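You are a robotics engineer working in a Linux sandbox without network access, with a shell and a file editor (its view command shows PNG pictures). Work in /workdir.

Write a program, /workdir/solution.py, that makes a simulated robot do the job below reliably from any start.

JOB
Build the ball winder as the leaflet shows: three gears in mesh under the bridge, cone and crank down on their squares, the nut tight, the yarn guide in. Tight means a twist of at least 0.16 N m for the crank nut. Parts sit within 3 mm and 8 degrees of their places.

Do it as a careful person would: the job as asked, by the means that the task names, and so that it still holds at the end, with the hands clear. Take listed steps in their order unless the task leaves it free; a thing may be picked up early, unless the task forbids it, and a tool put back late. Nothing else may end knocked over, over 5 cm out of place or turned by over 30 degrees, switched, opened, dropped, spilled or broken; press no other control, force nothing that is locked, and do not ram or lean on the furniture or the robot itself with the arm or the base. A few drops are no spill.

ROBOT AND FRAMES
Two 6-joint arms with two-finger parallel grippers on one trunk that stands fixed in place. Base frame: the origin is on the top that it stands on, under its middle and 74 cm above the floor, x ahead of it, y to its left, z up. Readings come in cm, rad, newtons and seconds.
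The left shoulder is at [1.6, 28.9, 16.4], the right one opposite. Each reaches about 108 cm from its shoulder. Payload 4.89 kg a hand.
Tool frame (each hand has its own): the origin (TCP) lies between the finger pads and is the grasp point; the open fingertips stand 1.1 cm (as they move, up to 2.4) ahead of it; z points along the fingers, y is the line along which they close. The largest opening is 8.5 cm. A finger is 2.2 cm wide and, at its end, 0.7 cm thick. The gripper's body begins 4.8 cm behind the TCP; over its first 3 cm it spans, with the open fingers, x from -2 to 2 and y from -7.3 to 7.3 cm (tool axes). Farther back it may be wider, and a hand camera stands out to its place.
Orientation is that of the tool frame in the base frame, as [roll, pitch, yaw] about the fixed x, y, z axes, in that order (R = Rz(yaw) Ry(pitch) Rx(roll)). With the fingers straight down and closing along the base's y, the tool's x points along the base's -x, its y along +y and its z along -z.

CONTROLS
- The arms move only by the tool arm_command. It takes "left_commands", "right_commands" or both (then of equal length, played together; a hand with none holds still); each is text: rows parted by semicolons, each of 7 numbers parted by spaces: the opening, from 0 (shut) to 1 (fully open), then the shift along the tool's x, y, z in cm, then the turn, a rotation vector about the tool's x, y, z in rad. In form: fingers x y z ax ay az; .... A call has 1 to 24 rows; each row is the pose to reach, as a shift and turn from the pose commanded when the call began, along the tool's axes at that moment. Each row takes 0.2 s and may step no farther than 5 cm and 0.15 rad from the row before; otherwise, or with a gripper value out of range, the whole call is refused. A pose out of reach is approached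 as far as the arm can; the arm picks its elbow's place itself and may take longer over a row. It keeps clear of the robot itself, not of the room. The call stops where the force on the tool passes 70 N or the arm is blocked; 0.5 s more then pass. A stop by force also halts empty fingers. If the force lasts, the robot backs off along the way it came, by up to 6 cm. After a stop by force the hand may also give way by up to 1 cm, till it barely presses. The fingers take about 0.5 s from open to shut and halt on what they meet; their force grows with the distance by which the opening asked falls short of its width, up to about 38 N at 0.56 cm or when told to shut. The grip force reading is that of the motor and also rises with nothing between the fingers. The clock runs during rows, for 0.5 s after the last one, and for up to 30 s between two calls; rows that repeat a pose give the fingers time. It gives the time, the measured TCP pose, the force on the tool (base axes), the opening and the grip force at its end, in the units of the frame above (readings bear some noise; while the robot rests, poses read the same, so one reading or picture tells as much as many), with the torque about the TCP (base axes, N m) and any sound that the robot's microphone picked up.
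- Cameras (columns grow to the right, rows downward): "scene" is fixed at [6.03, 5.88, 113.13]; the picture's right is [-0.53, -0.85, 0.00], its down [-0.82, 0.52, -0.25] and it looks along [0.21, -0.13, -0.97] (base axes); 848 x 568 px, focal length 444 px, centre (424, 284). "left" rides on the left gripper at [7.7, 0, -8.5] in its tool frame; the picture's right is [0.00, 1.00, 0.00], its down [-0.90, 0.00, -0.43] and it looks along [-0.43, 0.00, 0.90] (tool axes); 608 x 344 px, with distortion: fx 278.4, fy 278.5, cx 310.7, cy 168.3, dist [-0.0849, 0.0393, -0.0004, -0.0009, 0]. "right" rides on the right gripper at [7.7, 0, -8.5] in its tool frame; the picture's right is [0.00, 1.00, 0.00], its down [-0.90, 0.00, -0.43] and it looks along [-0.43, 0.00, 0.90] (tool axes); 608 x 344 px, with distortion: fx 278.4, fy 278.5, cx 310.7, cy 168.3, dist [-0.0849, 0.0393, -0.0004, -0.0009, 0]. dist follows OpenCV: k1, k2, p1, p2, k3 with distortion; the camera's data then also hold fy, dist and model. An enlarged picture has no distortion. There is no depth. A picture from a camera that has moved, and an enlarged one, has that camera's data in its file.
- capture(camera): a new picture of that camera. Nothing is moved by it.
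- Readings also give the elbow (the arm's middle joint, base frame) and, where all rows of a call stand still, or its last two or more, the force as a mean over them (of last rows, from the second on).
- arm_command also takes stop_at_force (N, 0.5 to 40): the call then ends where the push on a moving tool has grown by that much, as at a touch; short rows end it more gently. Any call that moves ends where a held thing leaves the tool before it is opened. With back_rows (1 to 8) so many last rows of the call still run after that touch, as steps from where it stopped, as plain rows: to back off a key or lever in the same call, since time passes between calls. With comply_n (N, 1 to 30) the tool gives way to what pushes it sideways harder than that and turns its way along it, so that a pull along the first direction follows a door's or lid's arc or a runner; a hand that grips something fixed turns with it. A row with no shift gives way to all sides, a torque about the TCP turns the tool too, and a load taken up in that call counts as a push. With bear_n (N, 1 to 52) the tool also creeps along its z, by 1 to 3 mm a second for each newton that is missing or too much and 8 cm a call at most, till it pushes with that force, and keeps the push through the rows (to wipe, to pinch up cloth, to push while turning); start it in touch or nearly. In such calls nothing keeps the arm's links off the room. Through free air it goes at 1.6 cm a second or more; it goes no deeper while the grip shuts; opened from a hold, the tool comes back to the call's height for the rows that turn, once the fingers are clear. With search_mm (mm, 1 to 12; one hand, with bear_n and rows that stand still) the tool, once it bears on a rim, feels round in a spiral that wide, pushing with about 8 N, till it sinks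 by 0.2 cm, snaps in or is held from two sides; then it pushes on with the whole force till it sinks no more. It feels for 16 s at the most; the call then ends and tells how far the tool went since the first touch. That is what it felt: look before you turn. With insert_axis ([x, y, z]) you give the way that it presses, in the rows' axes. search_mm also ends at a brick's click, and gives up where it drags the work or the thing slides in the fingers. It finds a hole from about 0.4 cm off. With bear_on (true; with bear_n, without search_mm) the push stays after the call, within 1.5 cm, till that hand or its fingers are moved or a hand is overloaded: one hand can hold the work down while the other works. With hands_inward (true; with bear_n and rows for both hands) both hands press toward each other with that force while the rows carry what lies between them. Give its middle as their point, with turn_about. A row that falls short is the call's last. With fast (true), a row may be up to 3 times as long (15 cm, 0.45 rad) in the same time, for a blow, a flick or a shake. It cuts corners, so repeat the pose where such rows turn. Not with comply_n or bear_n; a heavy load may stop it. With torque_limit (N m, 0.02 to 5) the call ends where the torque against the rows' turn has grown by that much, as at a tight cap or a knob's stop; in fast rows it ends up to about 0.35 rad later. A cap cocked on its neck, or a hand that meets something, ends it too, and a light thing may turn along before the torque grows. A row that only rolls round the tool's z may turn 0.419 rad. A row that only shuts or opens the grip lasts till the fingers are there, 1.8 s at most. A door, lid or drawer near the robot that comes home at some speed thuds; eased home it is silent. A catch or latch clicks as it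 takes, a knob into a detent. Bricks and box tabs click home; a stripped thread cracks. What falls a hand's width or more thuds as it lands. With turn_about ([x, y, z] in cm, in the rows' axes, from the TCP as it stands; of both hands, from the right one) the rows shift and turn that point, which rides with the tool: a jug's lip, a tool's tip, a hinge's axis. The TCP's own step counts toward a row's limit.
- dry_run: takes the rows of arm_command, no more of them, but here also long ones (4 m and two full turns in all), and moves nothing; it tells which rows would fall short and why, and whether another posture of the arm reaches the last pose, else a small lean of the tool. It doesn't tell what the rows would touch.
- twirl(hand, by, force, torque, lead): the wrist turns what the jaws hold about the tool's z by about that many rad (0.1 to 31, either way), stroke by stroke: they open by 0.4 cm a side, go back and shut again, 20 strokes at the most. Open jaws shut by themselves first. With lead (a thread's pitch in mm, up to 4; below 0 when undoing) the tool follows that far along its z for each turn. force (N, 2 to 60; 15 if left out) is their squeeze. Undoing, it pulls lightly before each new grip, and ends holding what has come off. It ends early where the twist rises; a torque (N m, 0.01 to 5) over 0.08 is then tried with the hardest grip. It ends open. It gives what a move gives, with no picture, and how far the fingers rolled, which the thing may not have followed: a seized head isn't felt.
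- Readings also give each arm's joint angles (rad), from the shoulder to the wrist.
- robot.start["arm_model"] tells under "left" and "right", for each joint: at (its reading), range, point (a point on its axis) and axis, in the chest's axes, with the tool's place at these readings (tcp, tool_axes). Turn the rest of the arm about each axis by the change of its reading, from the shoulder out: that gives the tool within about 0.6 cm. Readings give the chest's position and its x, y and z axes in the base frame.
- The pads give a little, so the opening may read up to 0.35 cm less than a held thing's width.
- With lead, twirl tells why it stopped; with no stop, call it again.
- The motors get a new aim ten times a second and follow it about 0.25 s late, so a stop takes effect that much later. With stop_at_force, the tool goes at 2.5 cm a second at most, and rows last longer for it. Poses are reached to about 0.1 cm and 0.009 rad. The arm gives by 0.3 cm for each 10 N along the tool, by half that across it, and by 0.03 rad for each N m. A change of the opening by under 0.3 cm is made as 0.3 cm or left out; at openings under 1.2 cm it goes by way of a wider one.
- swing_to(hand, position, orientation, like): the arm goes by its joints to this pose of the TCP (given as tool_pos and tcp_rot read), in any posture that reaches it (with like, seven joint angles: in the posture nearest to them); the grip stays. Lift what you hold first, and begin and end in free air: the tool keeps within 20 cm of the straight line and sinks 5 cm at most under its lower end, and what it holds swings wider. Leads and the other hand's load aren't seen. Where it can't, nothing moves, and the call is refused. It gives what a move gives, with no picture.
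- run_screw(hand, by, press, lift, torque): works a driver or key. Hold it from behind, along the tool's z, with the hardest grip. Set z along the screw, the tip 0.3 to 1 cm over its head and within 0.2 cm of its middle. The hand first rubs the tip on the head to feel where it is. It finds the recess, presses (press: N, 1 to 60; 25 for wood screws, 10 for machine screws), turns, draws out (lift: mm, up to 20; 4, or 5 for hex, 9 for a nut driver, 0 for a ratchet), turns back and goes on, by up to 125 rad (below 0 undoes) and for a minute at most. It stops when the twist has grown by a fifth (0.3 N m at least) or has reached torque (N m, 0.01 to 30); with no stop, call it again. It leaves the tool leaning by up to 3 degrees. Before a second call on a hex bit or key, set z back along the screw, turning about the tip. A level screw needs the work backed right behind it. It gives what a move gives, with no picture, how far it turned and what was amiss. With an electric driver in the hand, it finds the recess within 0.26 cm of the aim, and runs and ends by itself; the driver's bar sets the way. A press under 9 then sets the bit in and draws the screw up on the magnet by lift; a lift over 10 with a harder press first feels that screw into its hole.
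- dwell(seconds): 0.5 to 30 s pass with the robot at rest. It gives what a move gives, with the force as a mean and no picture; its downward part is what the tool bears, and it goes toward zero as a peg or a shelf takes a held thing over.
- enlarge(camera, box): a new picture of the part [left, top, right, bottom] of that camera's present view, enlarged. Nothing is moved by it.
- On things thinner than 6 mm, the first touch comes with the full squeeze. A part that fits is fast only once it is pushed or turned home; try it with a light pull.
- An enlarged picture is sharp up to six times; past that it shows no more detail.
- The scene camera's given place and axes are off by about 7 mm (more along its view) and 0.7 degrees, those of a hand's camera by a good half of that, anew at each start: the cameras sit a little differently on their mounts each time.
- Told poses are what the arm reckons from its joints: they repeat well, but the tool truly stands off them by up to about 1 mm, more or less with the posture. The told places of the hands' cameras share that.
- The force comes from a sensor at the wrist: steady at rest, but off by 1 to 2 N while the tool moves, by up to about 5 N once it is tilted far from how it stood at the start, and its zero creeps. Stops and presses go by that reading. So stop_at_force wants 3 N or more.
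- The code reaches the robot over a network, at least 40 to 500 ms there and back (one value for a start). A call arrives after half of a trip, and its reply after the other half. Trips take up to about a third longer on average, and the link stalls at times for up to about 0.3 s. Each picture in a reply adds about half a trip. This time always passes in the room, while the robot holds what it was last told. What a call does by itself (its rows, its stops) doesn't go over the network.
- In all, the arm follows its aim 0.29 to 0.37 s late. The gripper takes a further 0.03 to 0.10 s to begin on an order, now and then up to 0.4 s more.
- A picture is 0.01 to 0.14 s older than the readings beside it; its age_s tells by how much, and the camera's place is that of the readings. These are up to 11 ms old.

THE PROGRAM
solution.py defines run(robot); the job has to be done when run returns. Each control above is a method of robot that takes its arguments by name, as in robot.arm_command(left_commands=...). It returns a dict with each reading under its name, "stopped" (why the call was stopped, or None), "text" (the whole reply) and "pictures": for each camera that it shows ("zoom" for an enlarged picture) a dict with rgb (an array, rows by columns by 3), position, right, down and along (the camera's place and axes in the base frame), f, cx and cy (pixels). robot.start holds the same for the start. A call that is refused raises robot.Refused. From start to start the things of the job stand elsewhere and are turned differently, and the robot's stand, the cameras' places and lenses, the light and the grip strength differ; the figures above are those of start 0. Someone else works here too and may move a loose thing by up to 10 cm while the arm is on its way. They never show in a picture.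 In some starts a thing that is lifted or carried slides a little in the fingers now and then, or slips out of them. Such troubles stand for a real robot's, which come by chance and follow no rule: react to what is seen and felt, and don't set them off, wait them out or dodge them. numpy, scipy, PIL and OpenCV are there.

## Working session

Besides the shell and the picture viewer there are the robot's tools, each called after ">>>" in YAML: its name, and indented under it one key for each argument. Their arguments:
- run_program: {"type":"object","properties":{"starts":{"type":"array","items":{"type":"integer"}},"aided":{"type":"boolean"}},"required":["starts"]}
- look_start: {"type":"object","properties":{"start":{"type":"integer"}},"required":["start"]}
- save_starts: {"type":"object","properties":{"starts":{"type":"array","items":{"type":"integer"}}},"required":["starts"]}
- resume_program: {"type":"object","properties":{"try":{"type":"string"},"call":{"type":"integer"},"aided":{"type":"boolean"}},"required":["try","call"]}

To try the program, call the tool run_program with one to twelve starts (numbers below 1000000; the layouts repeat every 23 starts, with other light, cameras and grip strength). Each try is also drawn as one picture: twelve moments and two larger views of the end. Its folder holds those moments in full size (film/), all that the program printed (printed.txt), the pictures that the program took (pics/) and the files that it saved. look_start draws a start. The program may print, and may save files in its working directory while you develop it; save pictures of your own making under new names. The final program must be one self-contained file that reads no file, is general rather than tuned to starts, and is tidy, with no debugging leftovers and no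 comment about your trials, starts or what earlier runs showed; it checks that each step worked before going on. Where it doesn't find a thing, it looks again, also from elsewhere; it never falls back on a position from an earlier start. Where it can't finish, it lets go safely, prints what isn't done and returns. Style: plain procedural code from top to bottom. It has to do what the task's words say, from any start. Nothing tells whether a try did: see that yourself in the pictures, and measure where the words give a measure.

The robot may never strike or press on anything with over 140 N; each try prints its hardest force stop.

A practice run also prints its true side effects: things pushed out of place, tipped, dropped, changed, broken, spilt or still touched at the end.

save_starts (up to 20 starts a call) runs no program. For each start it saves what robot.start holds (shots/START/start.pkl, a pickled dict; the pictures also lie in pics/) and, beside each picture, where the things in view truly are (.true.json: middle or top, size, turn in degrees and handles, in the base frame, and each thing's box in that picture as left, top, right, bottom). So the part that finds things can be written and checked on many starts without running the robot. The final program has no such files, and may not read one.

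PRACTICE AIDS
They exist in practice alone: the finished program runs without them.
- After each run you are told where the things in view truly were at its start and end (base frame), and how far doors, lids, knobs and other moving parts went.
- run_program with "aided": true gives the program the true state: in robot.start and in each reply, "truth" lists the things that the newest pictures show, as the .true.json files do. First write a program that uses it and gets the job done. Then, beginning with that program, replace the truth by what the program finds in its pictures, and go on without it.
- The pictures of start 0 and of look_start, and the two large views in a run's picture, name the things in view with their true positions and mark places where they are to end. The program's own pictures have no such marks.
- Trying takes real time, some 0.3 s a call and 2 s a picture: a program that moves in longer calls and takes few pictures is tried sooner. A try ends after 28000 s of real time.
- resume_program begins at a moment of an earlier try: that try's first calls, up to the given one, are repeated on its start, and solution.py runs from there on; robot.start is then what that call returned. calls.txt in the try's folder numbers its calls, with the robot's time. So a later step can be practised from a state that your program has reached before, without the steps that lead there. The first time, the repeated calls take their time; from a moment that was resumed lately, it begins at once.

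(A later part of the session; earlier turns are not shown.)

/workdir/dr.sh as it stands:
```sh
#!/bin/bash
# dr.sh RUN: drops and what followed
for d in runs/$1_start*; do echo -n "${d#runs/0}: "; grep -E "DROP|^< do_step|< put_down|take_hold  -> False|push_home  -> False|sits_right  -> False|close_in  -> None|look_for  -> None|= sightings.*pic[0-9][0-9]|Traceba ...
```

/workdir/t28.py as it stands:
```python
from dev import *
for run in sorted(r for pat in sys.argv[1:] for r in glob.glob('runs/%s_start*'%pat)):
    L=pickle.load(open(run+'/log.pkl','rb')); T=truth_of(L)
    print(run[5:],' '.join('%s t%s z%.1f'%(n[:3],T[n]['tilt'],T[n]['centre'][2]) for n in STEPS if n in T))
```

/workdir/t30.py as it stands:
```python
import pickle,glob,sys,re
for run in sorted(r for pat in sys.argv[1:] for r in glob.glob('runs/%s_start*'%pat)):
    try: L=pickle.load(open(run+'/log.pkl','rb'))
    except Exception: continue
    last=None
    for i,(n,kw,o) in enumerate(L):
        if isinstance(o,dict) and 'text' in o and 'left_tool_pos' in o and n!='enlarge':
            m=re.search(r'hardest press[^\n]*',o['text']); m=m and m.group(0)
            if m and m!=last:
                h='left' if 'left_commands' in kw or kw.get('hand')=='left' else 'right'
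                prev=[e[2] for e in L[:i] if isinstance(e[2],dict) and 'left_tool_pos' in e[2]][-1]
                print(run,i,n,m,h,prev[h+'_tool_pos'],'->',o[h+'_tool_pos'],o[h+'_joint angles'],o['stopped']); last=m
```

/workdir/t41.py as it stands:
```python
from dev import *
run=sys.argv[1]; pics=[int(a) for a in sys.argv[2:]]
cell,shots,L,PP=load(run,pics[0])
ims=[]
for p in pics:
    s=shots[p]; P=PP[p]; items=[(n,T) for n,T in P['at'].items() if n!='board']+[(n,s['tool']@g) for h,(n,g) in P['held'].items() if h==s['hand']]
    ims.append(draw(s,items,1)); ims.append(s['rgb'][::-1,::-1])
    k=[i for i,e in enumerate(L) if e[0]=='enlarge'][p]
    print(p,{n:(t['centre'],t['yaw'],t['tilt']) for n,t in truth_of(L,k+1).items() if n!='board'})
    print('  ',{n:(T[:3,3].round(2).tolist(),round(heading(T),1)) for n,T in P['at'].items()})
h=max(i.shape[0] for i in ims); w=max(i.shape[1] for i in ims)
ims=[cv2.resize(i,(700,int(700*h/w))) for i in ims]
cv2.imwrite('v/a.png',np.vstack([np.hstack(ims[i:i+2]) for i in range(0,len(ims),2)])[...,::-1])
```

>>> run_program:
  starts: [97,99,102,111,112,113,114,115]
  aided: true

```text
start 97: the program ran to its end; ended at 849 s after 387 calls; force stops 0; side effects: none; picture: runs/038_start97/film.png
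truly, at the start (base frame, cm): large gear middle [20.1, 37.1, 3.3], turned 142.0 degrees; idler gear middle [32.3, 38.7, 2.1], turned -126.0 degrees; small gear middle [33.6, 17.4, 3.3], turned -118.0 degrees; gear bridge middle [34.2, 2.0, 2.2], turned -90.0 degrees; winding cone middle [37.8, -15.8, 4.9], turned -95.0 degrees; winder crank middle [10.7, -24.3, 2.2], turned 32.0 degrees; yarn guide middle [28.7, -29.0, 6.5], turned -90.0 degrees; crank nut middle [24.9, -28.7, 1.9], turned -117.0 degrees; ball winder leaflet middle [58.1, 0.6, 13.3], turned -89.0 degrees; winder project board middle [30.7, 2.0, 1.4], turned -90.0 degrees
truly, at the end (base frame, cm): large gear middle [22.6, 8.2, 4.7], turned 90.0 degrees; idler gear middle [22.6, 1.8, 3.5], turned -179.0 degrees; small gear middle [22.7, -2.4, 4.7], turned 161.0 degrees; gear bridge middle [22.6, 3.8, 5.4], turned -90.0 degrees; winding cone middle [22.7, -2.5, 9.9], turned -109.0 degrees; winder crank middle [20.2, 8.2, 8.0], turned 180.0 degrees; yarn guide middle [22.7, -9.2, 7.7], turned 1.0 degrees; crank nut middle [22.6, 8.2, 8.1], turned 57.0 degrees
The winder is built.
cpu 68 s, pictures 82

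start 99: the program ran to its end; ended at 1222 s after 623 calls; force stops 0; side effects: none; picture: runs/038_start99/film.png
truly, at the start (base frame, cm): large gear middle [21.9, 17.6, 3.3], turned -96.0 degrees; idler gear middle [34.7, 34.3, 2.1], turned -95.0 degrees; small gear middle [44.5, 15.9, 3.3], turned 3.0 degrees; gear bridge middle [39.2, -3.0, 2.2], turned -90.0 degrees; winding cone middle [37.0, -25.0, 4.9], turned -13.0 degrees; winder crank middle [27.2, -39.5, 3.1], turned 12.0 degrees; yarn guide middle [33.7, -34.0, 6.5], turned -90.0 degrees; ball winder leaflet middle [63.2, -7.6, 13.3], turned -90.0 degrees; winder project board middle [35.7, -3.0, 1.4], turned -90.0 degrees
truly, at the end (base frame, cm): large gear middle [27.6, 3.2, 4.7], turned -91.0 degrees; idler gear middle [27.6, -3.2, 3.5], turned 162.0 degrees; small gear middle [27.7, -7.5, 4.7], turned 53.0 degrees; gear bridge middle [27.7, -1.1, 5.4], turned -90.0 degrees; winding cone middle [27.7, -7.5, 9.9], turned -36.0 degrees; winder crank middle [25.2, 3.2, 8.0], turned 178.0 degrees; yarn guide middle [27.7, -14.2, 7.7], turned -2.0 degrees; crank nut middle [27.6, 3.2, 8.1], turned -79.0 degrees
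The winder is built.
cpu 353 s, pictures 122

start 102: the program ran to its end; ended at 1093 s after 439 calls; force stops 0; side effects: none; picture: runs/038_start102/film.png
truly, at the start (base frame, cm): large gear middle [13.0, 8.4, 2.4], turned 25.0 degrees; idler gear middle [37.4, 31.7, 2.1], turned 123.0 degrees; small gear middle [44.8, -0.8, 3.3], turned -156.0 degrees; gear bridge middle [39.2, -2.9, 2.2], turned -90.0 degrees; winding cone middle [33.7, -24.0, 4.9], turned -90.0 degrees; winder crank middle [22.9, -31.5, 3.1], turned -149.0 degrees; yarn guide middle [33.7, -34.0, 6.5], turned -90.0 degrees; crank nut middle [16.9, -18.9, 1.4], turned -95.0 degrees; ball winder leaflet middle [63.3, 1.9, 13.3], turned -91.0 degrees; winder project board middle [35.7, -3.0, 1.4], turned -90.0 degrees; winder base middle [27.7, -3.0, 4.7], turned -90.0 degrees
truly, at the end (base frame, cm): large gear middle [27.7, 3.1, 4.7], turned 90.0 degrees; idler gear middle [27.6, -3.3, 3.5], turned 19.0 degrees; small gear middle [27.7, -7.6, 4.7], turned -18.0 degrees; gear bridge middle [35.0, 5.2, 1.8], turned -91.0 degrees; winding cone middle [33.7, -24.0, 4.9], turned -90.0 degrees; winder crank middle [22.9, -31.5, 3.1], turned -149.0 degrees; yarn guide middle [33.7, -34.0, 6.5], turned -90.0 degrees; crank nut middle [16.9, -18.9, 1.4], turned -95.0 degrees
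CAP
FAILED bridge
Not done: bridge, crank, nut, cone, guide
cpu 717 s, pictures 88

start 111: the program ran to its end; ended at 814 s after 279 calls; force stops 0; side effects: none; picture: runs/038_start111/film.png
truly, at the start (base frame, cm): idler gear middle [31.6, 31.6, 2.1], turned 17.0 degrees; small gear middle [41.5, 13.1, 3.3], turned -95.0 degrees; gear bridge middle [34.2, 2.0, 2.2], turned -90.0 degrees; winding cone middle [35.0, -17.6, 4.9], turned -97.0 degrees; winder crank middle [20.0, -19.8, 3.4], turned 2.0 degrees; yarn guide middle [28.7, -29.0, 6.5], turned -90.0 degrees; crank nut middle [23.6, -28.3, 1.9], turned 56.0 degrees; ball winder leaflet middle [58.5, 2.0, 13.3], turned -90.0 degrees
truly, at the end (base frame, cm): large gear middle [22.7, 8.2, 4.7], turned 180.0 degrees; idler gear middle [22.7, 1.8, 3.5], turned -39.0 degrees; small gear middle [22.7, -2.4, 4.7], turned -165.0 degrees; gear bridge middle [29.3, -1.0, 2.0], turned -90.0 degrees; winding cone middle [35.0, -17.6, 4.9], turned -97.0 degrees; winder crank middle [20.0, -19.8, 3.4], turned 2.0 degrees; yarn guide middle [28.7, -29.0, 6.5], turned -90.0 degrees; crank nut middle [23.6, -28.3, 1.9], turned 56.0 degrees
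CAP
FAILED bridge
Not done: bridge, crank, nut, cone, guide
cpu 711 s, pictures 58

start 112: the program ran to its end; ended at 1229 s after 623 calls; force stops 0; side effects: none; picture: runs/038_start112/film.png
truly, at the start (base frame, cm): large gear middle [22.5, 39.7, 3.3], turned -90.0 degrees; idler gear middle [38.4, 31.6, 2.1], turned -65.0 degrees; small gear middle [42.1, 12.0, 3.3], turned 170.0 degrees; gear bridge middle [34.2, 2.0, 2.2], turned -90.0 degrees; winding cone middle [29.8, -16.9, 4.9], turned 99.0 degrees; winder crank middle [12.9, 0.5, 2.7], turned 103.0 degrees; yarn guide middle [28.7, -29.0, 6.5], turned -90.0 degrees; crank nut middle [16.5, -34.1, 1.9], turned 158.0 degrees; ball winder leaflet middle [58.5, 2.0, 13.3], turned -90.0 degrees; winder project board middle [30.7, 2.0, 1.4], turned -90.0 degrees
truly, at the end (base frame, cm): large gear middle [22.6, 8.1, 4.7], turned -90.0 degrees; idler gear middle [22.6, 1.8, 3.5], turned -139.0 degrees; small gear middle [22.7, -2.5, 4.7], turned 127.0 degrees; gear bridge middle [22.6, 3.8, 5.4], turned -90.0 degrees; winding cone middle [22.7, -2.5, 9.9], turned 127.0 degrees; winder crank middle [20.2, 8.1, 8.0], turned -180.0 degrees; yarn guide middle [22.7, -9.2, 7.7], turned 1.0 degrees; crank nut middle [22.6, 8.2, 8.1], turned 104.0 degrees
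The winder is built.
cpu 288 s, pictures 119

start 113: the program ran to its end; ended at 1182 s after 695 calls; force stops 0; side effects: none; picture: runs/038_start113/film.png
truly, at the start (base frame, cm): large gear middle [11.9, -4.3, 2.9], turned 83.0 degrees; small gear middle [33.4, 21.7, 3.3], turned -6.0 degrees; gear bridge middle [34.2, 2.1, 2.2], turned -90.0 degrees; winding cone middle [28.7, -19.0, 4.9], turned -90.0 degrees; yarn guide middle [28.7, -29.0, 6.5], turned -90.0 degrees; crank nut middle [24.7, -29.7, 1.9], turned 73.0 degrees; ball winder leaflet middle [58.5, 2.0, 13.3], turned -90.0 degrees; winder project board middle [30.7, 2.0, 1.4], turned -90.0 degrees
truly, at the end (base frame, cm): large gear middle [22.7, 8.2, 4.7], turned -1.0 degrees; idler gear middle [22.7, 1.9, 3.5], turned 1.0 degrees; small gear middle [22.7, -2.4, 4.7], turned -55.0 degrees; gear bridge middle [22.7, 3.9, 5.4], turned -90.0 degrees; winding cone middle [28.7, -19.0, 4.9], turned -90.0 degrees; winder crank middle [20.3, 8.3, 8.0], turned 179.0 degrees; yarn guide middle [28.7, -29.0, 6.5], turned -90.0 degrees; crank nut middle [24.7, -29.7, 1.9], turned 73.0 degrees
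CAP
FAILED nut
Not done: nut, cone, guide
cpu 714 s, pictures 122

start 114: the program ran to its end; ended at 1009 s after 400 calls; force stops 1, the hardest at 70 N; side effects: none; picture: runs/038_start114/film.png
truly, at the start (base frame, cm): large gear middle [16.0, 25.0, 2.9], turned -30.0 degrees; idler gear middle [36.8, 30.0, 2.1], turned 37.0 degrees; small gear middle [40.7, 13.5, 3.3], turned -34.0 degrees; gear bridge middle [39.2, -2.9, 2.2], turned -90.0 degrees; winding cone middle [33.7, -24.0, 4.9], turned -90.0 degrees; winder crank middle [18.0, -28.5, 2.8], turned -20.0 degrees; yarn guide middle [33.7, -34.0, 6.5], turned -90.0 degrees; crank nut middle [28.6, -41.4, 1.9], turned -66.0 degrees; ball winder leaflet middle [63.5, -3.0, 13.3], turned -90.0 degrees; winder project board middle [35.7, -3.0, 1.4], turned -90.0 degrees; winder base middle [27.7, -3.0, 4.7], turned -90.0 degrees
truly, at the end (base frame, cm): large gear middle [28.1, 2.7, 4.7], turned -94.0 degrees; idler gear middle [27.7, -3.7, 3.5], turned -23.0 degrees; small gear middle [27.5, -7.9, 4.7], turned -92.0 degrees; gear bridge middle [35.3, 0.8, 1.4], turned -91.0 degrees; winding cone middle [34.4, -24.4, 4.9], turned -92.0 degrees; winder crank middle [18.5, -28.5, 2.8], turned -21.0 degrees; yarn guide middle [34.1, -34.5, 6.5], turned -92.0 degrees; crank nut middle [28.8, -41.7, 1.9], turned -68.0 degrees
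CAP
FAILED bridge
Not done: bridge, crank, nut, cone, guide
cpu 713 s, pictures 70

start 115: the program ran to its end; ended at 1414 s after 651 calls; force stops 0; side effects: none; picture: runs/038_start115/film.png
truly, at the start (base frame, cm): large gear middle [16.7, 22.2, 2.9], turned -145.0 degrees; idler gear middle [36.9, 32.2, 2.1], turned 68.0 degrees; small gear middle [38.9, 14.9, 3.3], turned -53.0 degrees; gear bridge middle [39.2, -2.9, 2.2], turned -90.0 degrees; winding cone middle [45.6, -21.3, 4.9], turned -108.0 degrees; winder crank middle [18.0, -32.6, 2.8], turned -50.0 degrees; yarn guide middle [33.7, -34.0, 6.5], turned -90.0 degrees; crank nut middle [11.9, -3.3, 1.0], turned -32.0 degrees; ball winder leaflet middle [63.5, -3.0, 13.3], turned -90.0 degrees; winder project board middle [35.7, -3.0, 1.4], turned -90.0 degrees; winder base middle [27.7, -3.0, 4.7], turned -90.0 degrees
truly, at the end (base frame, cm): large gear middle [27.3, 3.5, 4.7], turned 177.0 degrees; idler gear middle [27.0, -2.8, 3.5], turned -21.0 degrees; small gear middle [26.9, -7.1, 4.7], turned -93.0 degrees; gear bridge middle [27.2, -0.8, 5.4], turned -92.0 degrees; winding cone middle [26.9, -7.1, 9.9], turned -92.0 degrees; winder crank middle [25.0, 3.6, 8.0], turned 177.0 degrees; yarn guide middle [26.6, -13.9, 7.7], turned -2.0 degrees; crank nut middle [27.3, 3.5, 8.1], turned -128.0 degrees
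The winder is built.
cpu 554 s, pictures 125
```

```bash
cd /workdir; ./dr.sh 038 | cut -c1-220; python3 t28.py 038; python3 t30.py 038; grep -c "> nudge" runs/038*/notes.txt
```

```text
38_start102: ok 
   idler (38 23 13) [38.3 27.2 2.1] tilt 0 : 
   idler (36 11 13) [37.4 14.8 2.1] tilt 0 : ok 
   small (27 -7 12) [36.1 -5.5 3.3] tilt 70 : pd 
   small (36 -11 13) [38.6 -18.3 2.3] tilt 104 : pd pd ok 
   bridge (30 -1 13) [34.8 -2.0 1.8] tilt 14 : CI! CI! CI! CI! CI! CI! slip pd LF! FAIL 
38_start111: ok 
   idler (32 23 14) [32.2 26.9 2.1] tilt 0 : ok 
   bridge (22 3 11) [28.2 3.6 2.5] tilt 138 : CI! CI! CI! CI! CI! CI! CI! CI! CI! LF! FAIL 
38_start112: 
   large (24 11 13) [26.7 17.4 4.0] tilt 12 : 
   large (22 8 13) [30.9 6.7 3.6] tilt 121 : slip pd ok 
   idler (34 15 10) [36.1 19.5 2.1] tilt 0 : 
   idler (30 9 10) [32.2 13.6 3.4] tilt 29 : ok 
   small (37 6 10) [40.3 9.8 3.3] tilt 0 : ok pd 
   crank (20 8 12) [24.8 5.3 8.0] tilt 0 : ok pd 
   nut (22 8 12) [32.4 -1.8 2.3] tilt 90 : pd ok 
38_start113: slip 
   large (20 4 16) [14.8 0.0 3.6] tilt 20 : ok 
   bridge (24 2 13) [31.3 2.7 2.0] tilt 167 : pd 
   bridge (34 23 13) [35.7 25.5 1.4] tilt 180 : TH! ok TH! TH! TH! slip pd pd 
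   crank (21 7 12) [27.6 10.4 2.5] tilt 142 : pd slip pd ok CI! CI! CI! CI! CI! CI! LF! FAIL 
38_start114: 
   large (25 7 14) [24.1 12.5 4.0] tilt 12 : 
   large (27 3 13) [24.8 6.8 6.6] tilt 58 : ok 
   bridge (27 -1 13) [32.8 -1.2 2.6] tilt 46 : TH! CI! CI! TH! slip slip 
   bridge (27 0 12) [35.3 0.8 1.4] tilt 0 : CI! LF! FAIL 
38_start115: ok 
   idler (32 3 13) [34.6 7.4 3.6] tilt 5 : ok slip ok pd 
   crank (34 -16 11) [35.1 -18.1 3.5] tilt 33 : pd ok pd 
   nut (29 0 12) [35.7 -3.0 1.9] tilt 180 : pd pd ok 
   guide (27 -14 13) [30.6 -15.8 2.8] tilt 72 : TH! TH! pd ok 
38_start97: ok 
   small (27 3 11) [29.6 6.3 3.3] tilt 0 : ok pd ok pd ok 
38_start99: ok TH! 
   idler (32 3 13) [33.7 5.5 3.0] tilt 18 : ok 
   small (33 -2 11) [33.0 -1.1 3.1] tilt 76 : pd ok 
   crank (32 -33 17) [28.4 -44.8 3.0] tilt 12 : ok pd 
   nut (27 3 12) [40.0 -2.9 1.9] tilt 180 : pd pd ok 
   guide (32 -23 13) [37.7 -23.3 1.5] tilt 90 : pd ok 
038_start102 lar t0 z4.7 idl t0 z3.5 sma t0 z4.7 bri t15 z1.8 cra t0 z3.1 nut t90 z1.4 con t0 z4.9 gui t0 z6.5
038_start111 lar t0 z4.7 idl t0 z3.5 sma t0 z4.7 bri t161 z2.0 cra t19 z3.4 nut t0 z1.9 con t0 z4.9 gui t0 z6.5
038_start112 lar t0 z4.7 idl t0 z3.5 sma t0 z4.7 bri t0 z5.4 cra t3 z8.0 nut t0 z8.1 con t0 z9.9 gui t0 z7.7
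038_start113 lar t0 z4.7 idl t0 z3.5 sma t0 z4.7 bri t180 z5.4 cra t4 z8.0 nut t0 z1.9 con t0 z4.9 gui t0 z6.5
038_start114 lar t0 z4.7 idl t0 z3.5 sma t0 z4.7 bri t0 z1.4 cra t10 z2.8 nut t0 z1.9 con t0 z4.9 gui t0 z6.5
038_start115 lar t0 z4.7 idl t0 z3.5 sma t0 z4.7 bri t0 z5.4 cra t3 z8.0 nut t0 z8.1 con t0 z9.9 gui t0 z7.7
038_start97 lar t0 z4.7 idl t0 z3.5 sma t0 z4.7 bri t0 z5.4 cra t3 z8.0 nut t0 z8.1 con t0 z9.9 gui t0 z7.7
038_start99 lar t0 z4.7 idl t0 z3.5 sma t0 z4.7 bri t0 z5.4 cra t3 z8.0 nut t0 z8.1 con t0 z9.9 gui t0 z7.7
runs/038_start102/notes.txt:2
runs/038_start111/notes.txt:3
runs/038_start112/notes.txt:0
runs/038_start113/notes.txt:3
runs/038_start114/notes.txt:1
runs/038_start115/notes.txt:0
runs/038_start97/notes.txt:0
runs/038_start99/notes.txt:0
```

```bash
cd /workdir && sed -n '/> do_step  nut/,$p' runs/038_start113/notes.txt | cut -c1-200 | head -70; echo; sed -n '/> do_step  crank/,$p' runs/038_start113/notes.txt | cut -c1-200 | head -50
```

```text
> do_step  nut #643 t=1063
  > look_for  nut #643 t=1063
    > confirm  nut (24.80 -29.60 0.90 h11.2 t0.0) #643 t=1063
      = locate  nut [pic110] (24.80 -29.60 0.90 h11.2 t0.0) -> [0.81 (24.80 -29.60 1.01 h16.8 t0.5)]  
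    < confirm  -> [pic110]  
  < look_for  -> [pic110]  
  > close_in  nut [pic110] #649 t=1071
    refined nut [pic111] 0.17 (25.60 -29.38 1.78 h31.3 t1.5) by [0.83 0.23 0.77] [-0.46  1.86 14.5 ]
    = locate  nut [pic111] (24.80 -29.60 1.01 h16.8 t0.5) -> [0.00 (24.80 -29.60 1.01 h16.8 t0.5)]  
  < close_in  -> None  (12s)
  = is_seated  nut 1.00 -> False off [ -9.07 -36.76  -7.02   0.19  -0.48   0.  ] 
  > look_for  nut #653 t=1084
    > confirm  nut (24.80 -29.60 1.01 h16.8 t0.5) #653 t=1084
      = locate  nut [pic112] (24.80 -29.60 1.01 h16.8 t0.5) -> [0.81 (24.79 -29.60 1.03 h16.8 t0.3)]  
    < confirm  -> [pic112]  
  < look_for  -> [pic112]  
  > close_in  nut [pic112] #657 t=1090
    refined nut [pic113] 0.18 (25.51 -29.42 1.62 h32.1 t1.6) by [0.71 0.2  0.6 ] [-1.43 -0.9  15.36]
    = locate  nut [pic113] (24.79 -29.60 1.03 h16.8 t0.3) -> [0.00 (24.79 -29.60 1.03 h16.8 t0.3)]  
  < close_in  -> None  (10s)
  = is_seated  nut 1.00 -> False off [ -9.04 -36.77  -7.     0.18  -0.22  -0.  ] 
  > look_for  nut #661 t=1102
    > confirm  nut (24.79 -29.60 1.03 h16.8 t0.3) #661 t=1102
      = locate  nut [pic114] (24.79 -29.60 1.03 h16.8 t0.3) -> [0.82 (24.79 -29.61 1.02 h16.9 t0.3)]  
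    < confirm  -> [pic114]  
  < look_for  -> [pic114]  
  > close_in  nut [pic114] #665 t=1108
    refined nut [pic115] 0.16 (25.53 -29.43 1.68 h31.8 t3.7) by [0.8  0.19 0.67] [-0.49  3.91 14.95]
    = locate  nut [pic115] (24.79 -29.61 1.02 h16.9 t0.3) -> [0.00 (24.79 -29.61 1.02 h16.9 t0.3)]  
  < close_in  -> None  (10s)
  = is_seated  nut 1.00 -> False off [ -9.11 -36.77  -7.02   0.13  -0.26  -0.  ] 
  > nudge  nut #669 t=1120
  < nudge  -> None  
  > look_for  nut #669 t=1120
    > confirm  nut (24.79 -29.61 1.02 h16.9 t0.3) #669 t=1120
      = locate  nut [pic116] (24.79 -29.61 1.02 h16.9 t0.3) -> [0.81 (24.82 -29.61 1.02 h16.7 t0.4)]  
    < confirm  -> [pic116]  
  < look_for  -> [pic116]  
  > close_in  nut [pic116] #673 t=1127
    refined nut [pic117] 0.18 (25.73 -29.37 1.82 h31.8 t2.9) by [0.87 0.25 0.8 ] [-1.15 -2.46 15.05]
    = locate  nut [pic117] (24.82 -29.61 1.02 h16.7 t0.4) -> [0.00 (24.82 -29.61 1.02 h16.7 t0.4)]  
  < close_in  -> None  (10s)
  = is_seated  nut 1.00 -> False off [ -8.98 -36.8   -7.01   0.03  -0.37  -0.  ] 
  > look_for  nut #677 t=1139
    > confirm  nut (24.82 -29.61 1.02 h16.7 t0.4) #677 t=1139
      = locate  nut [pic118] (24.82 -29.61 1.02 h16.7 t0.4) -> [0.81 (24.81 -29.63 1.01 h16.8 t0.4)]  
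    < confirm  -> [pic118]  
  < look_for  -> [pic118]  
  > close_in  nut [pic118] #681 t=1144
    refined nut [pic119] 0.19 (25.80 -29.42 2.01 h31.8 t0.7) by [1.   0.22 1.  ] [-0.89  0.51 15.02]
    = locate  nut [pic119] (24.81 -29.63 1.01 h16.8 t0.4) -> [0.00 (24.81 -29.63 1.01 h16.8 t0.4)]  
  < close_in  -> None  (10s)
  = is_seated  nut 1.00 -> False off [ -9.06 -36.8   -7.03   0.15  -0.33   0.  ] 
  > look_for  nut #685 t=1156
    > confirm  nut (24.81 -29.63 1.01 h16.8 t0.4) #685 t=1156
      = locate  nut [pic120] (24.81 -29.63 1.01 h16.8 t0.4) -> [0.81 (24.81 -29.61 1.02 h16.8 t0.4)]  
    < confirm  -> [pic120]  
  < look_for  -> [pic120]  
  > close_in  nut [pic120] #689 t=1162
    refined nut [pic121] 0.19 (25.52 -29.40 1.56 h31.6 t1.8) by [0.69 0.23 0.54] [-1.11 -1.26 14.79]
    = locate  nut [pic121] (24.81 -29.61 1.02 h16.8 t0.4) -> [0.00 (24.81 -29.61 1.02 h16.8 t0.4)]  
  < close_in  -> None  (12s)
  = is_seated  nut 1.00 -> False off [ -9.02 -36.79  -7.01   0.15  -0.39  -0.  ] 
  > nudge  nut #693 t=1175
  < nudge  -> None  
  > look_for  nut #693 t=1175
    CAP
  < look_for  -> None  
< do_step  -> False  (71s)

> do_step  crank #308 t=566
  > follow_gear  large #308 t=566
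    = follow_base  [pic62] -> True (22.74 2.02 0.00 h-0.2 t0.0) sup 0.85 
    refined large [pic61] 0.78 (22.73 8.26 2.50 h-0.7 t0.1) by [-0.04  0.03  0.07] [-0.02  0.02  0.08]
  < follow_gear  -> None (22.78 8.23 2.43 h-0.7 t0.1) true [22.7, 8.2, 4.7] yaw -1.0 
  > look_for  crank #313 t=569
    > confirm  crank (16.40 -33.70 0.90 h-90.0 t0.0) #313 t=569
      = locate  crank [pic63] (16.40 -33.70 0.90 h-90.0 t0.0) -> [0.75 (16.57 -33.75 1.05 h-94.4 t0.1)]  
    < confirm  -> [pic63]  
  < look_for  -> [pic63]  
  > close_in  crank [pic63] #319 t=578
    refined crank [pic64] 0.75 (16.58 -33.74 0.91 h-94.2 t0.0) by [ 0.02  0.   -0.14] [ 0.13 -0.09  0.2 ]
    refined crank [pic63 pic64] 0.72 (16.58 -33.73 0.90 h-94.3 t0.4) by [-0.02 -0.01 -0.03] [ 0.32 -0.17 -0.14]
  < close_in  -> plan[right direct=False cost=21.0 w=3.4/5.6 G=(4.75 1.07 4.13 h105.0 t50.0)]  (5s)
  = is_seated  crank -> False off [42.04 -5.67 -5.1   0.19  0.33 -3.58] 
  > take_hold  crank plan[right direct=False cost=21.0 w=3.4/5.6 G=(4.75 1.07 4.13 h105.0 t50.0)] #323 t=586
    #325 t=590 arm_command {'stop_at_force': 8} [18.1, -38.42, 5.74] F [-1.2, 1.0, -3.4] M [-0.12, 0.21, 0.15] w 3.45 |  []
  < take_hold  -> False  
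  > follow_gear  large #327 t=593
    = follow_base  [pic66] -> True (22.73 2.02 -0.00 h-0.2 t0.0) sup 0.88 
    refined large [pic65] 0.78 (22.75 8.25 2.52 h-0.7 t0.1) by [-0.    0.03  0.09] [-0.03 -0.   -0.05]
  < follow_gear  -> None (22.76 8.23 2.43 h-0.7 t0.1) true [22.7, 8.2, 4.7] yaw -1.0 
  > look_for  crank #334 t=600
    > confirm  crank (16.58 -33.73 0.90 h-94.3 t0.4) #334 t=600
      = locate  crank [pic67] (16.58 -33.73 0.90 h-94.3 t0.4) -> [0.75 (16.55 -33.75 1.05 h-94.4 t0.1)]  
    < confirm  -> [pic67]  
  < look_for  -> [pic67]  
  > close_in  crank [pic67] #340 t=608
    dry: right hand would fall short: row 10, 11 (row 10: the arm would meet the robot's body; short by 1.0 cm and 0.0 rad; no clear posture reaches the last p
    dry: right hand would fall short: row 11, 12 (row 11: the arm would meet the robot's body; short by 1.0 cm and 0.0 rad; no clear posture reaches the last p
    dry: right hand would fall short: row 11, 12 (row 11: the arm would meet the robot's body; short by 1.0 cm and 0.0 rad; no clear posture reaches the last p
    dry: right hand would fall short: row 13, 14 (row 13: the arm would meet the robot's body; short by 1.0 cm and 0.0 rad; no clear posture reaches the last p
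    dry: right hand would fall short: row 15, 16 (row 15: the arm would meet the robot's body; short by 1.0 cm and 0.0 rad; no clear posture reaches the last p
    dry: right hand would fall short: row 16, 17 (row 16: the arm would meet the robot's body; short by 1.0 cm and 0.0 rad; no clear posture reaches the last p
    refined crank [pic68] 0.75 (16.61 -33.77 0.93 h-94.2 t0.0) by [ 0.07 -0.02 -0.12] [-0.02 -0.09  0.19]
    refined crank [pic67 pic68] 0.66 (16.60 -33.76 0.87 h-94.6 t0.6) by [-0.04 -0.01 -0.08] [ 0.6  -0.27 -0.38]
  < close_in  -> plan[right direct=False cost=23.0 w=3.4/5.6 G=(4.75 1.07 4.13 h105.0 t50.0)]  (8s)
  = is_seated  crank -> False off [42.07 -5.61 -5.11  0.25  0.57 -3.82] 
  > take_hold  crank plan[right direct=False cost=23.0 w=3.4/5.6 G=(4.75 1.07 4.13 h105.0 t50.0)] #350 t=620
    #352 t=624 arm_command {'stop_at_force': 8} [18.12, -38.44, 5.7] F [-0.6, 1.3, -2.6] M [-0.13, 0.17, 0.15] w 3.45 |  []
  < take_hold  -> False  
  > follow_gear  large #354 t=627
    = follow_base  [pic70] -> True (22.74 2.00 0.00 h-0.2 t0.0) sup 0.88 
    refined large [pic69] 0.78 (22.77 8.24 2.50 h-0.7 t0.1) by [-0.    0.03  0.07] [-0.04  0.    0.01]
  < follow_gear  -> None (22.77 8.21 2.43 h-0.7 t0.1) true [22.7, 8.2, 4.7] yaw -1.0 
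  > look_for  crank #361 t=634
    > confirm  crank (16.61 -33.76 0.89 h-94.6 t0.6) #361 t=634
      = locate  crank [pic71] (16.61 -33.76 0.89 h-94.6 t0.6) -> [0.75 (16.54 -33.76 1.05 h-94.4 t0.2)]  
    < confirm  -> [pic71]  
  < look_for  -> [pic71]  
```

View /workdir/runs/038_start113/film.png

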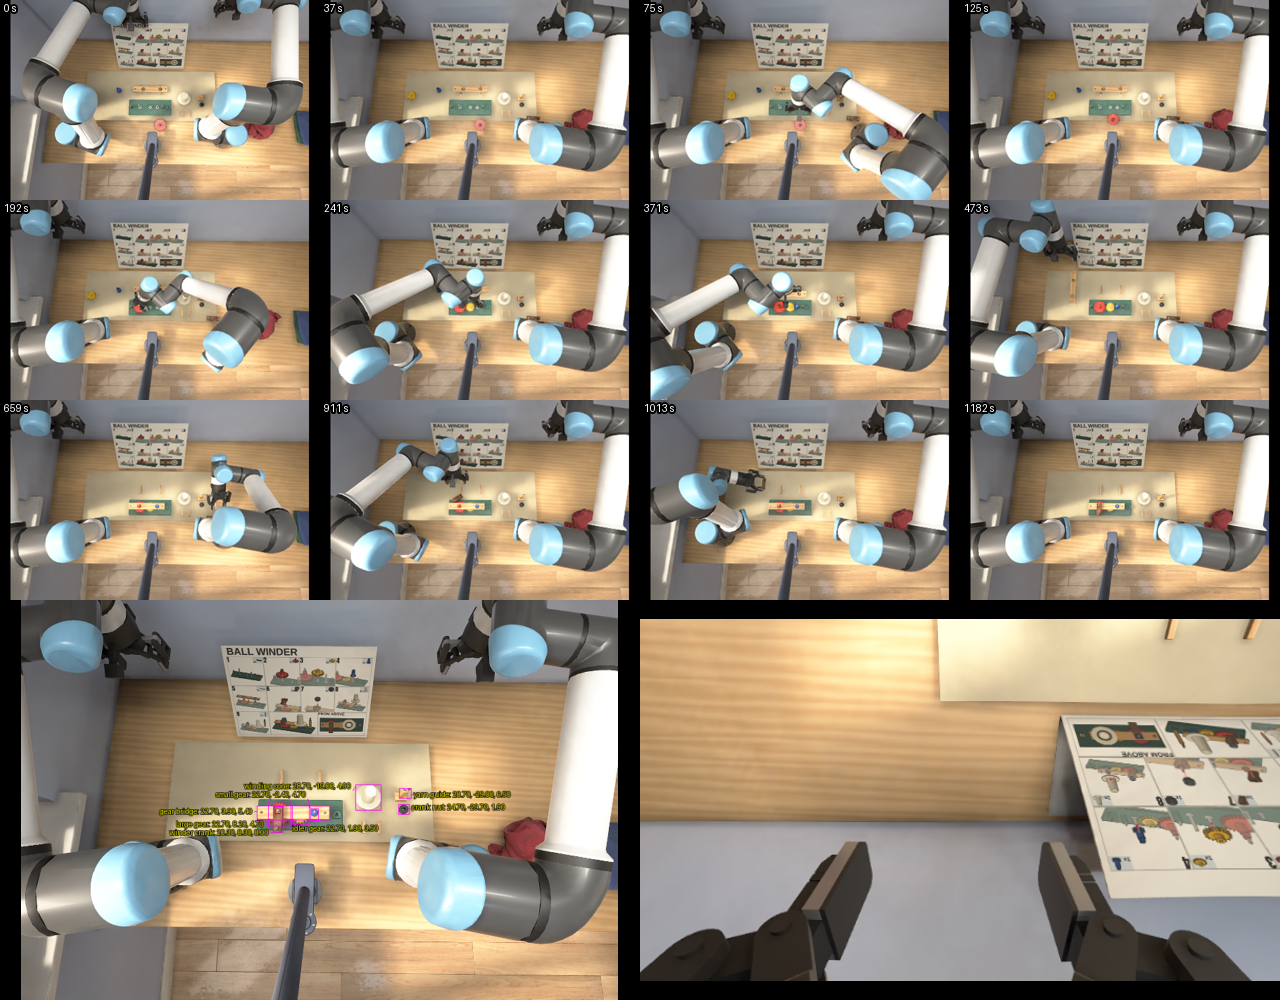

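```bash
cd /workdir && python3 t41.py runs/038_start113 111 > /dev/null; cp v/a.png v/b.png; grep -n "bridge" runs/038_start113/notes.txt | grep -E "refined|locate|DROP" | cut -c1-140
```

```text
139:      = locate  bridge [pic37] (34.25 1.54 1.70 h0.0 t0.0) -> [0.72 (34.27 2.12 1.79 h-0.1 t0.4)]  
143:    refined bridge [pic38] 0.66 (34.22 2.07 1.78 h-0.2 t0.3) by [-0.05 -0.05 -0.01] [-0.43 -0.35 -0.1 ]
144:    refined bridge [pic37 pic38] 0.64 (34.24 2.12 1.82 h-0.2 t1.7) by [0.03 0.06 0.04] [0.15 2.   0.07]
153:    DROP bridge from [24.42  2.97 13.07] truth [31.3, 2.7, 2.0] tilt 167 yaw -90.0
159:      = locate  bridge [pic39] (26.68 3.27 0.94 h-0.3 t0.4) 13.00 -> [0.72 (31.44 2.73 1.51 h-0.0 t7.3)]  (114s)
161:        = locate  bridge [pic40] (31.44 2.73 1.51 h-0.0 t7.3) -> [0.55 (31.47 2.74 1.95 h-0.5 t21.1)]  (6s)
162:        = locate  bridge [pic40 pic41] (31.47 2.74 1.95 h-0.5 t21.1) -> [0.64 (31.47 2.74 1.72 h-0.2 t13.4)]  (9s)
167:    refined bridge [pic42] 0.63 (31.43 2.80 1.51 h-0.4 t13.7) by [-0.04  0.05 -0.22] [ 1.02 -0.21 -0.1 ]
168:    refined bridge [pic40 pic41 pic42] 0.63 (31.46 2.74 1.73 h-0.2 t13.5) by [ 0.04 -0.05  0.22] [-1.06  0.03  0.08]
177:    refined bridge [pic43] 0.69 (31.49 2.82 4.22 h-0.3 t12.8) by [ 0.03  0.05 -0.02] [0.79 0.7  0.03]
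182:      = locate  bridge [pic44] (35.74 25.44 1.39 h-89.6 t12.9) -> [0.73 (35.68 25.54 1.05 h-89.6 t3.1)]  (8s)
183:      = locate  bridge [pic44 pic45] (35.68 25.54 1.05 h-89.6 t3.1) -> [0.67 (35.66 25.58 1.09 h-89.6 t5.6)]  (8s)
187:    refined bridge [pic46] 0.58 (35.73 25.48 0.97 h-89.6 t1.7) by [ 0.07 -0.04 -0.12] [-7.31 -0.33 -0.04]
188:    refined bridge [pic44 pic45 pic46] 0.64 (35.71 25.49 0.97 h-89.6 t1.8) by [-0.02  0.01 -0.01] [-0.05  0.07  0.01]
189:    refined bridge [pic47] 0.63 (35.74 25.51 0.94 h-89.6 t1.6) by [ 0.05 -0.   -0.07] [ 3.29 -0.18  0.06]
190:    refined bridge [pic45 pic46 pic47] 0.61 (35.75 25.49 0.93 h-89.6 t0.8) by [ 0.01  0.01 -0.01] [-2.23  0.04 -0.05]
199:    DROP bridge from [34.91 23.88 13.09] truth [35.7, 25.5, 1.4] tilt 180 yaw -180.0
205:      = locate  bridge [pic48] (34.96 22.95 0.93 h-63.2 t0.4) 13.00 -> [0.77 (35.75 25.57 1.00 h-90.0 t1.6)]  (119s)
207:        = locate  bridge [pic49] (35.75 25.57 1.00 h-90.0 t1.6) -> [0.72 (35.75 25.55 1.06 h-90.0 t3.2)]  (7s)
208:        = locate  bridge [pic49 pic50] (35.75 25.55 1.06 h-90.0 t3.2) -> [0.68 (35.69 25.56 1.12 h-90.0 t4.8)]  (8s)
213:    refined bridge [pic51] 0.59 (35.76 25.50 0.98 h-90.1 t1.5) by [ 0.07 -0.02 -0.14] [-6.3   0.01 -0.15]
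214:    refined bridge [pic49 pic50 pic51] 0.65 (35.76 25.49 0.98 h-90.1 t1.3) by [-0.   -0.01  0.01] [0.18 0.09 0.07]
215:    refined bridge [pic52] 0.62 (35.79 25.49 0.93 h-90.0 t1.4) by [ 0.04 -0.02 -0.06] [ 2.57 -0.23  0.03]
216:    refined bridge [pic50 pic51 pic52] 0.61 (35.77 25.49 0.97 h-90.1 t0.8) by [-0.02  0.01  0.04] [-2.02  0.2  -0.04]
224:      = locate  bridge [pic53] (35.76 25.49 0.98 h-90.1 t0.8) -> [0.36 (34.91 29.71 4.38 h-86.7 t19.2)]  (7s)
225:      = locate  bridge [pic53 pic54] (34.91 29.71 4.38 h-86.7 t19.2) -> [0.64 (34.28 30.51 1.23 h-90.4 t10.3)]  (9s)
229:    refined bridge [pic55] 0.62 (34.42 30.40 0.89 h-90.6 t0.8) by [ 0.13 -0.03 -0.33] [-9.95 -0.55 -0.27]
230:    refined bridge [pic53 pic54 pic55] 0.64 (34.37 30.42 0.97 h-90.5 t2.5) by [-0.04  0.01  0.07] [2.1  0.3  0.19]
231:    refined bridge [pic56] 0.65 (34.37 30.36 0.94 h-90.5 t0.7) by [ 0.04 -0.03 -0.1 ] [-3.05  0.01 -0.05]
232:    refined bridge [pic54 pic55 pic56] 0.65 (34.39 30.39 0.93 h-90.5 t1.0) by [ 0.02  0.02 -0.01] [ 1.46 -0.03  0.01]
242:    refined bridge [pic58] 0.74 (22.86 3.94 9.75 h-0.1 t0.7) by [0.03 0.04 0.04] [-0.35 -0.79  0.02]
250:    refined bridge [pic60] 0.68 (22.75 3.91 5.12 h-0.2 t0.7) by [0.01 0.01 0.1 ] [-1.15  0.43 -0.19]
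```

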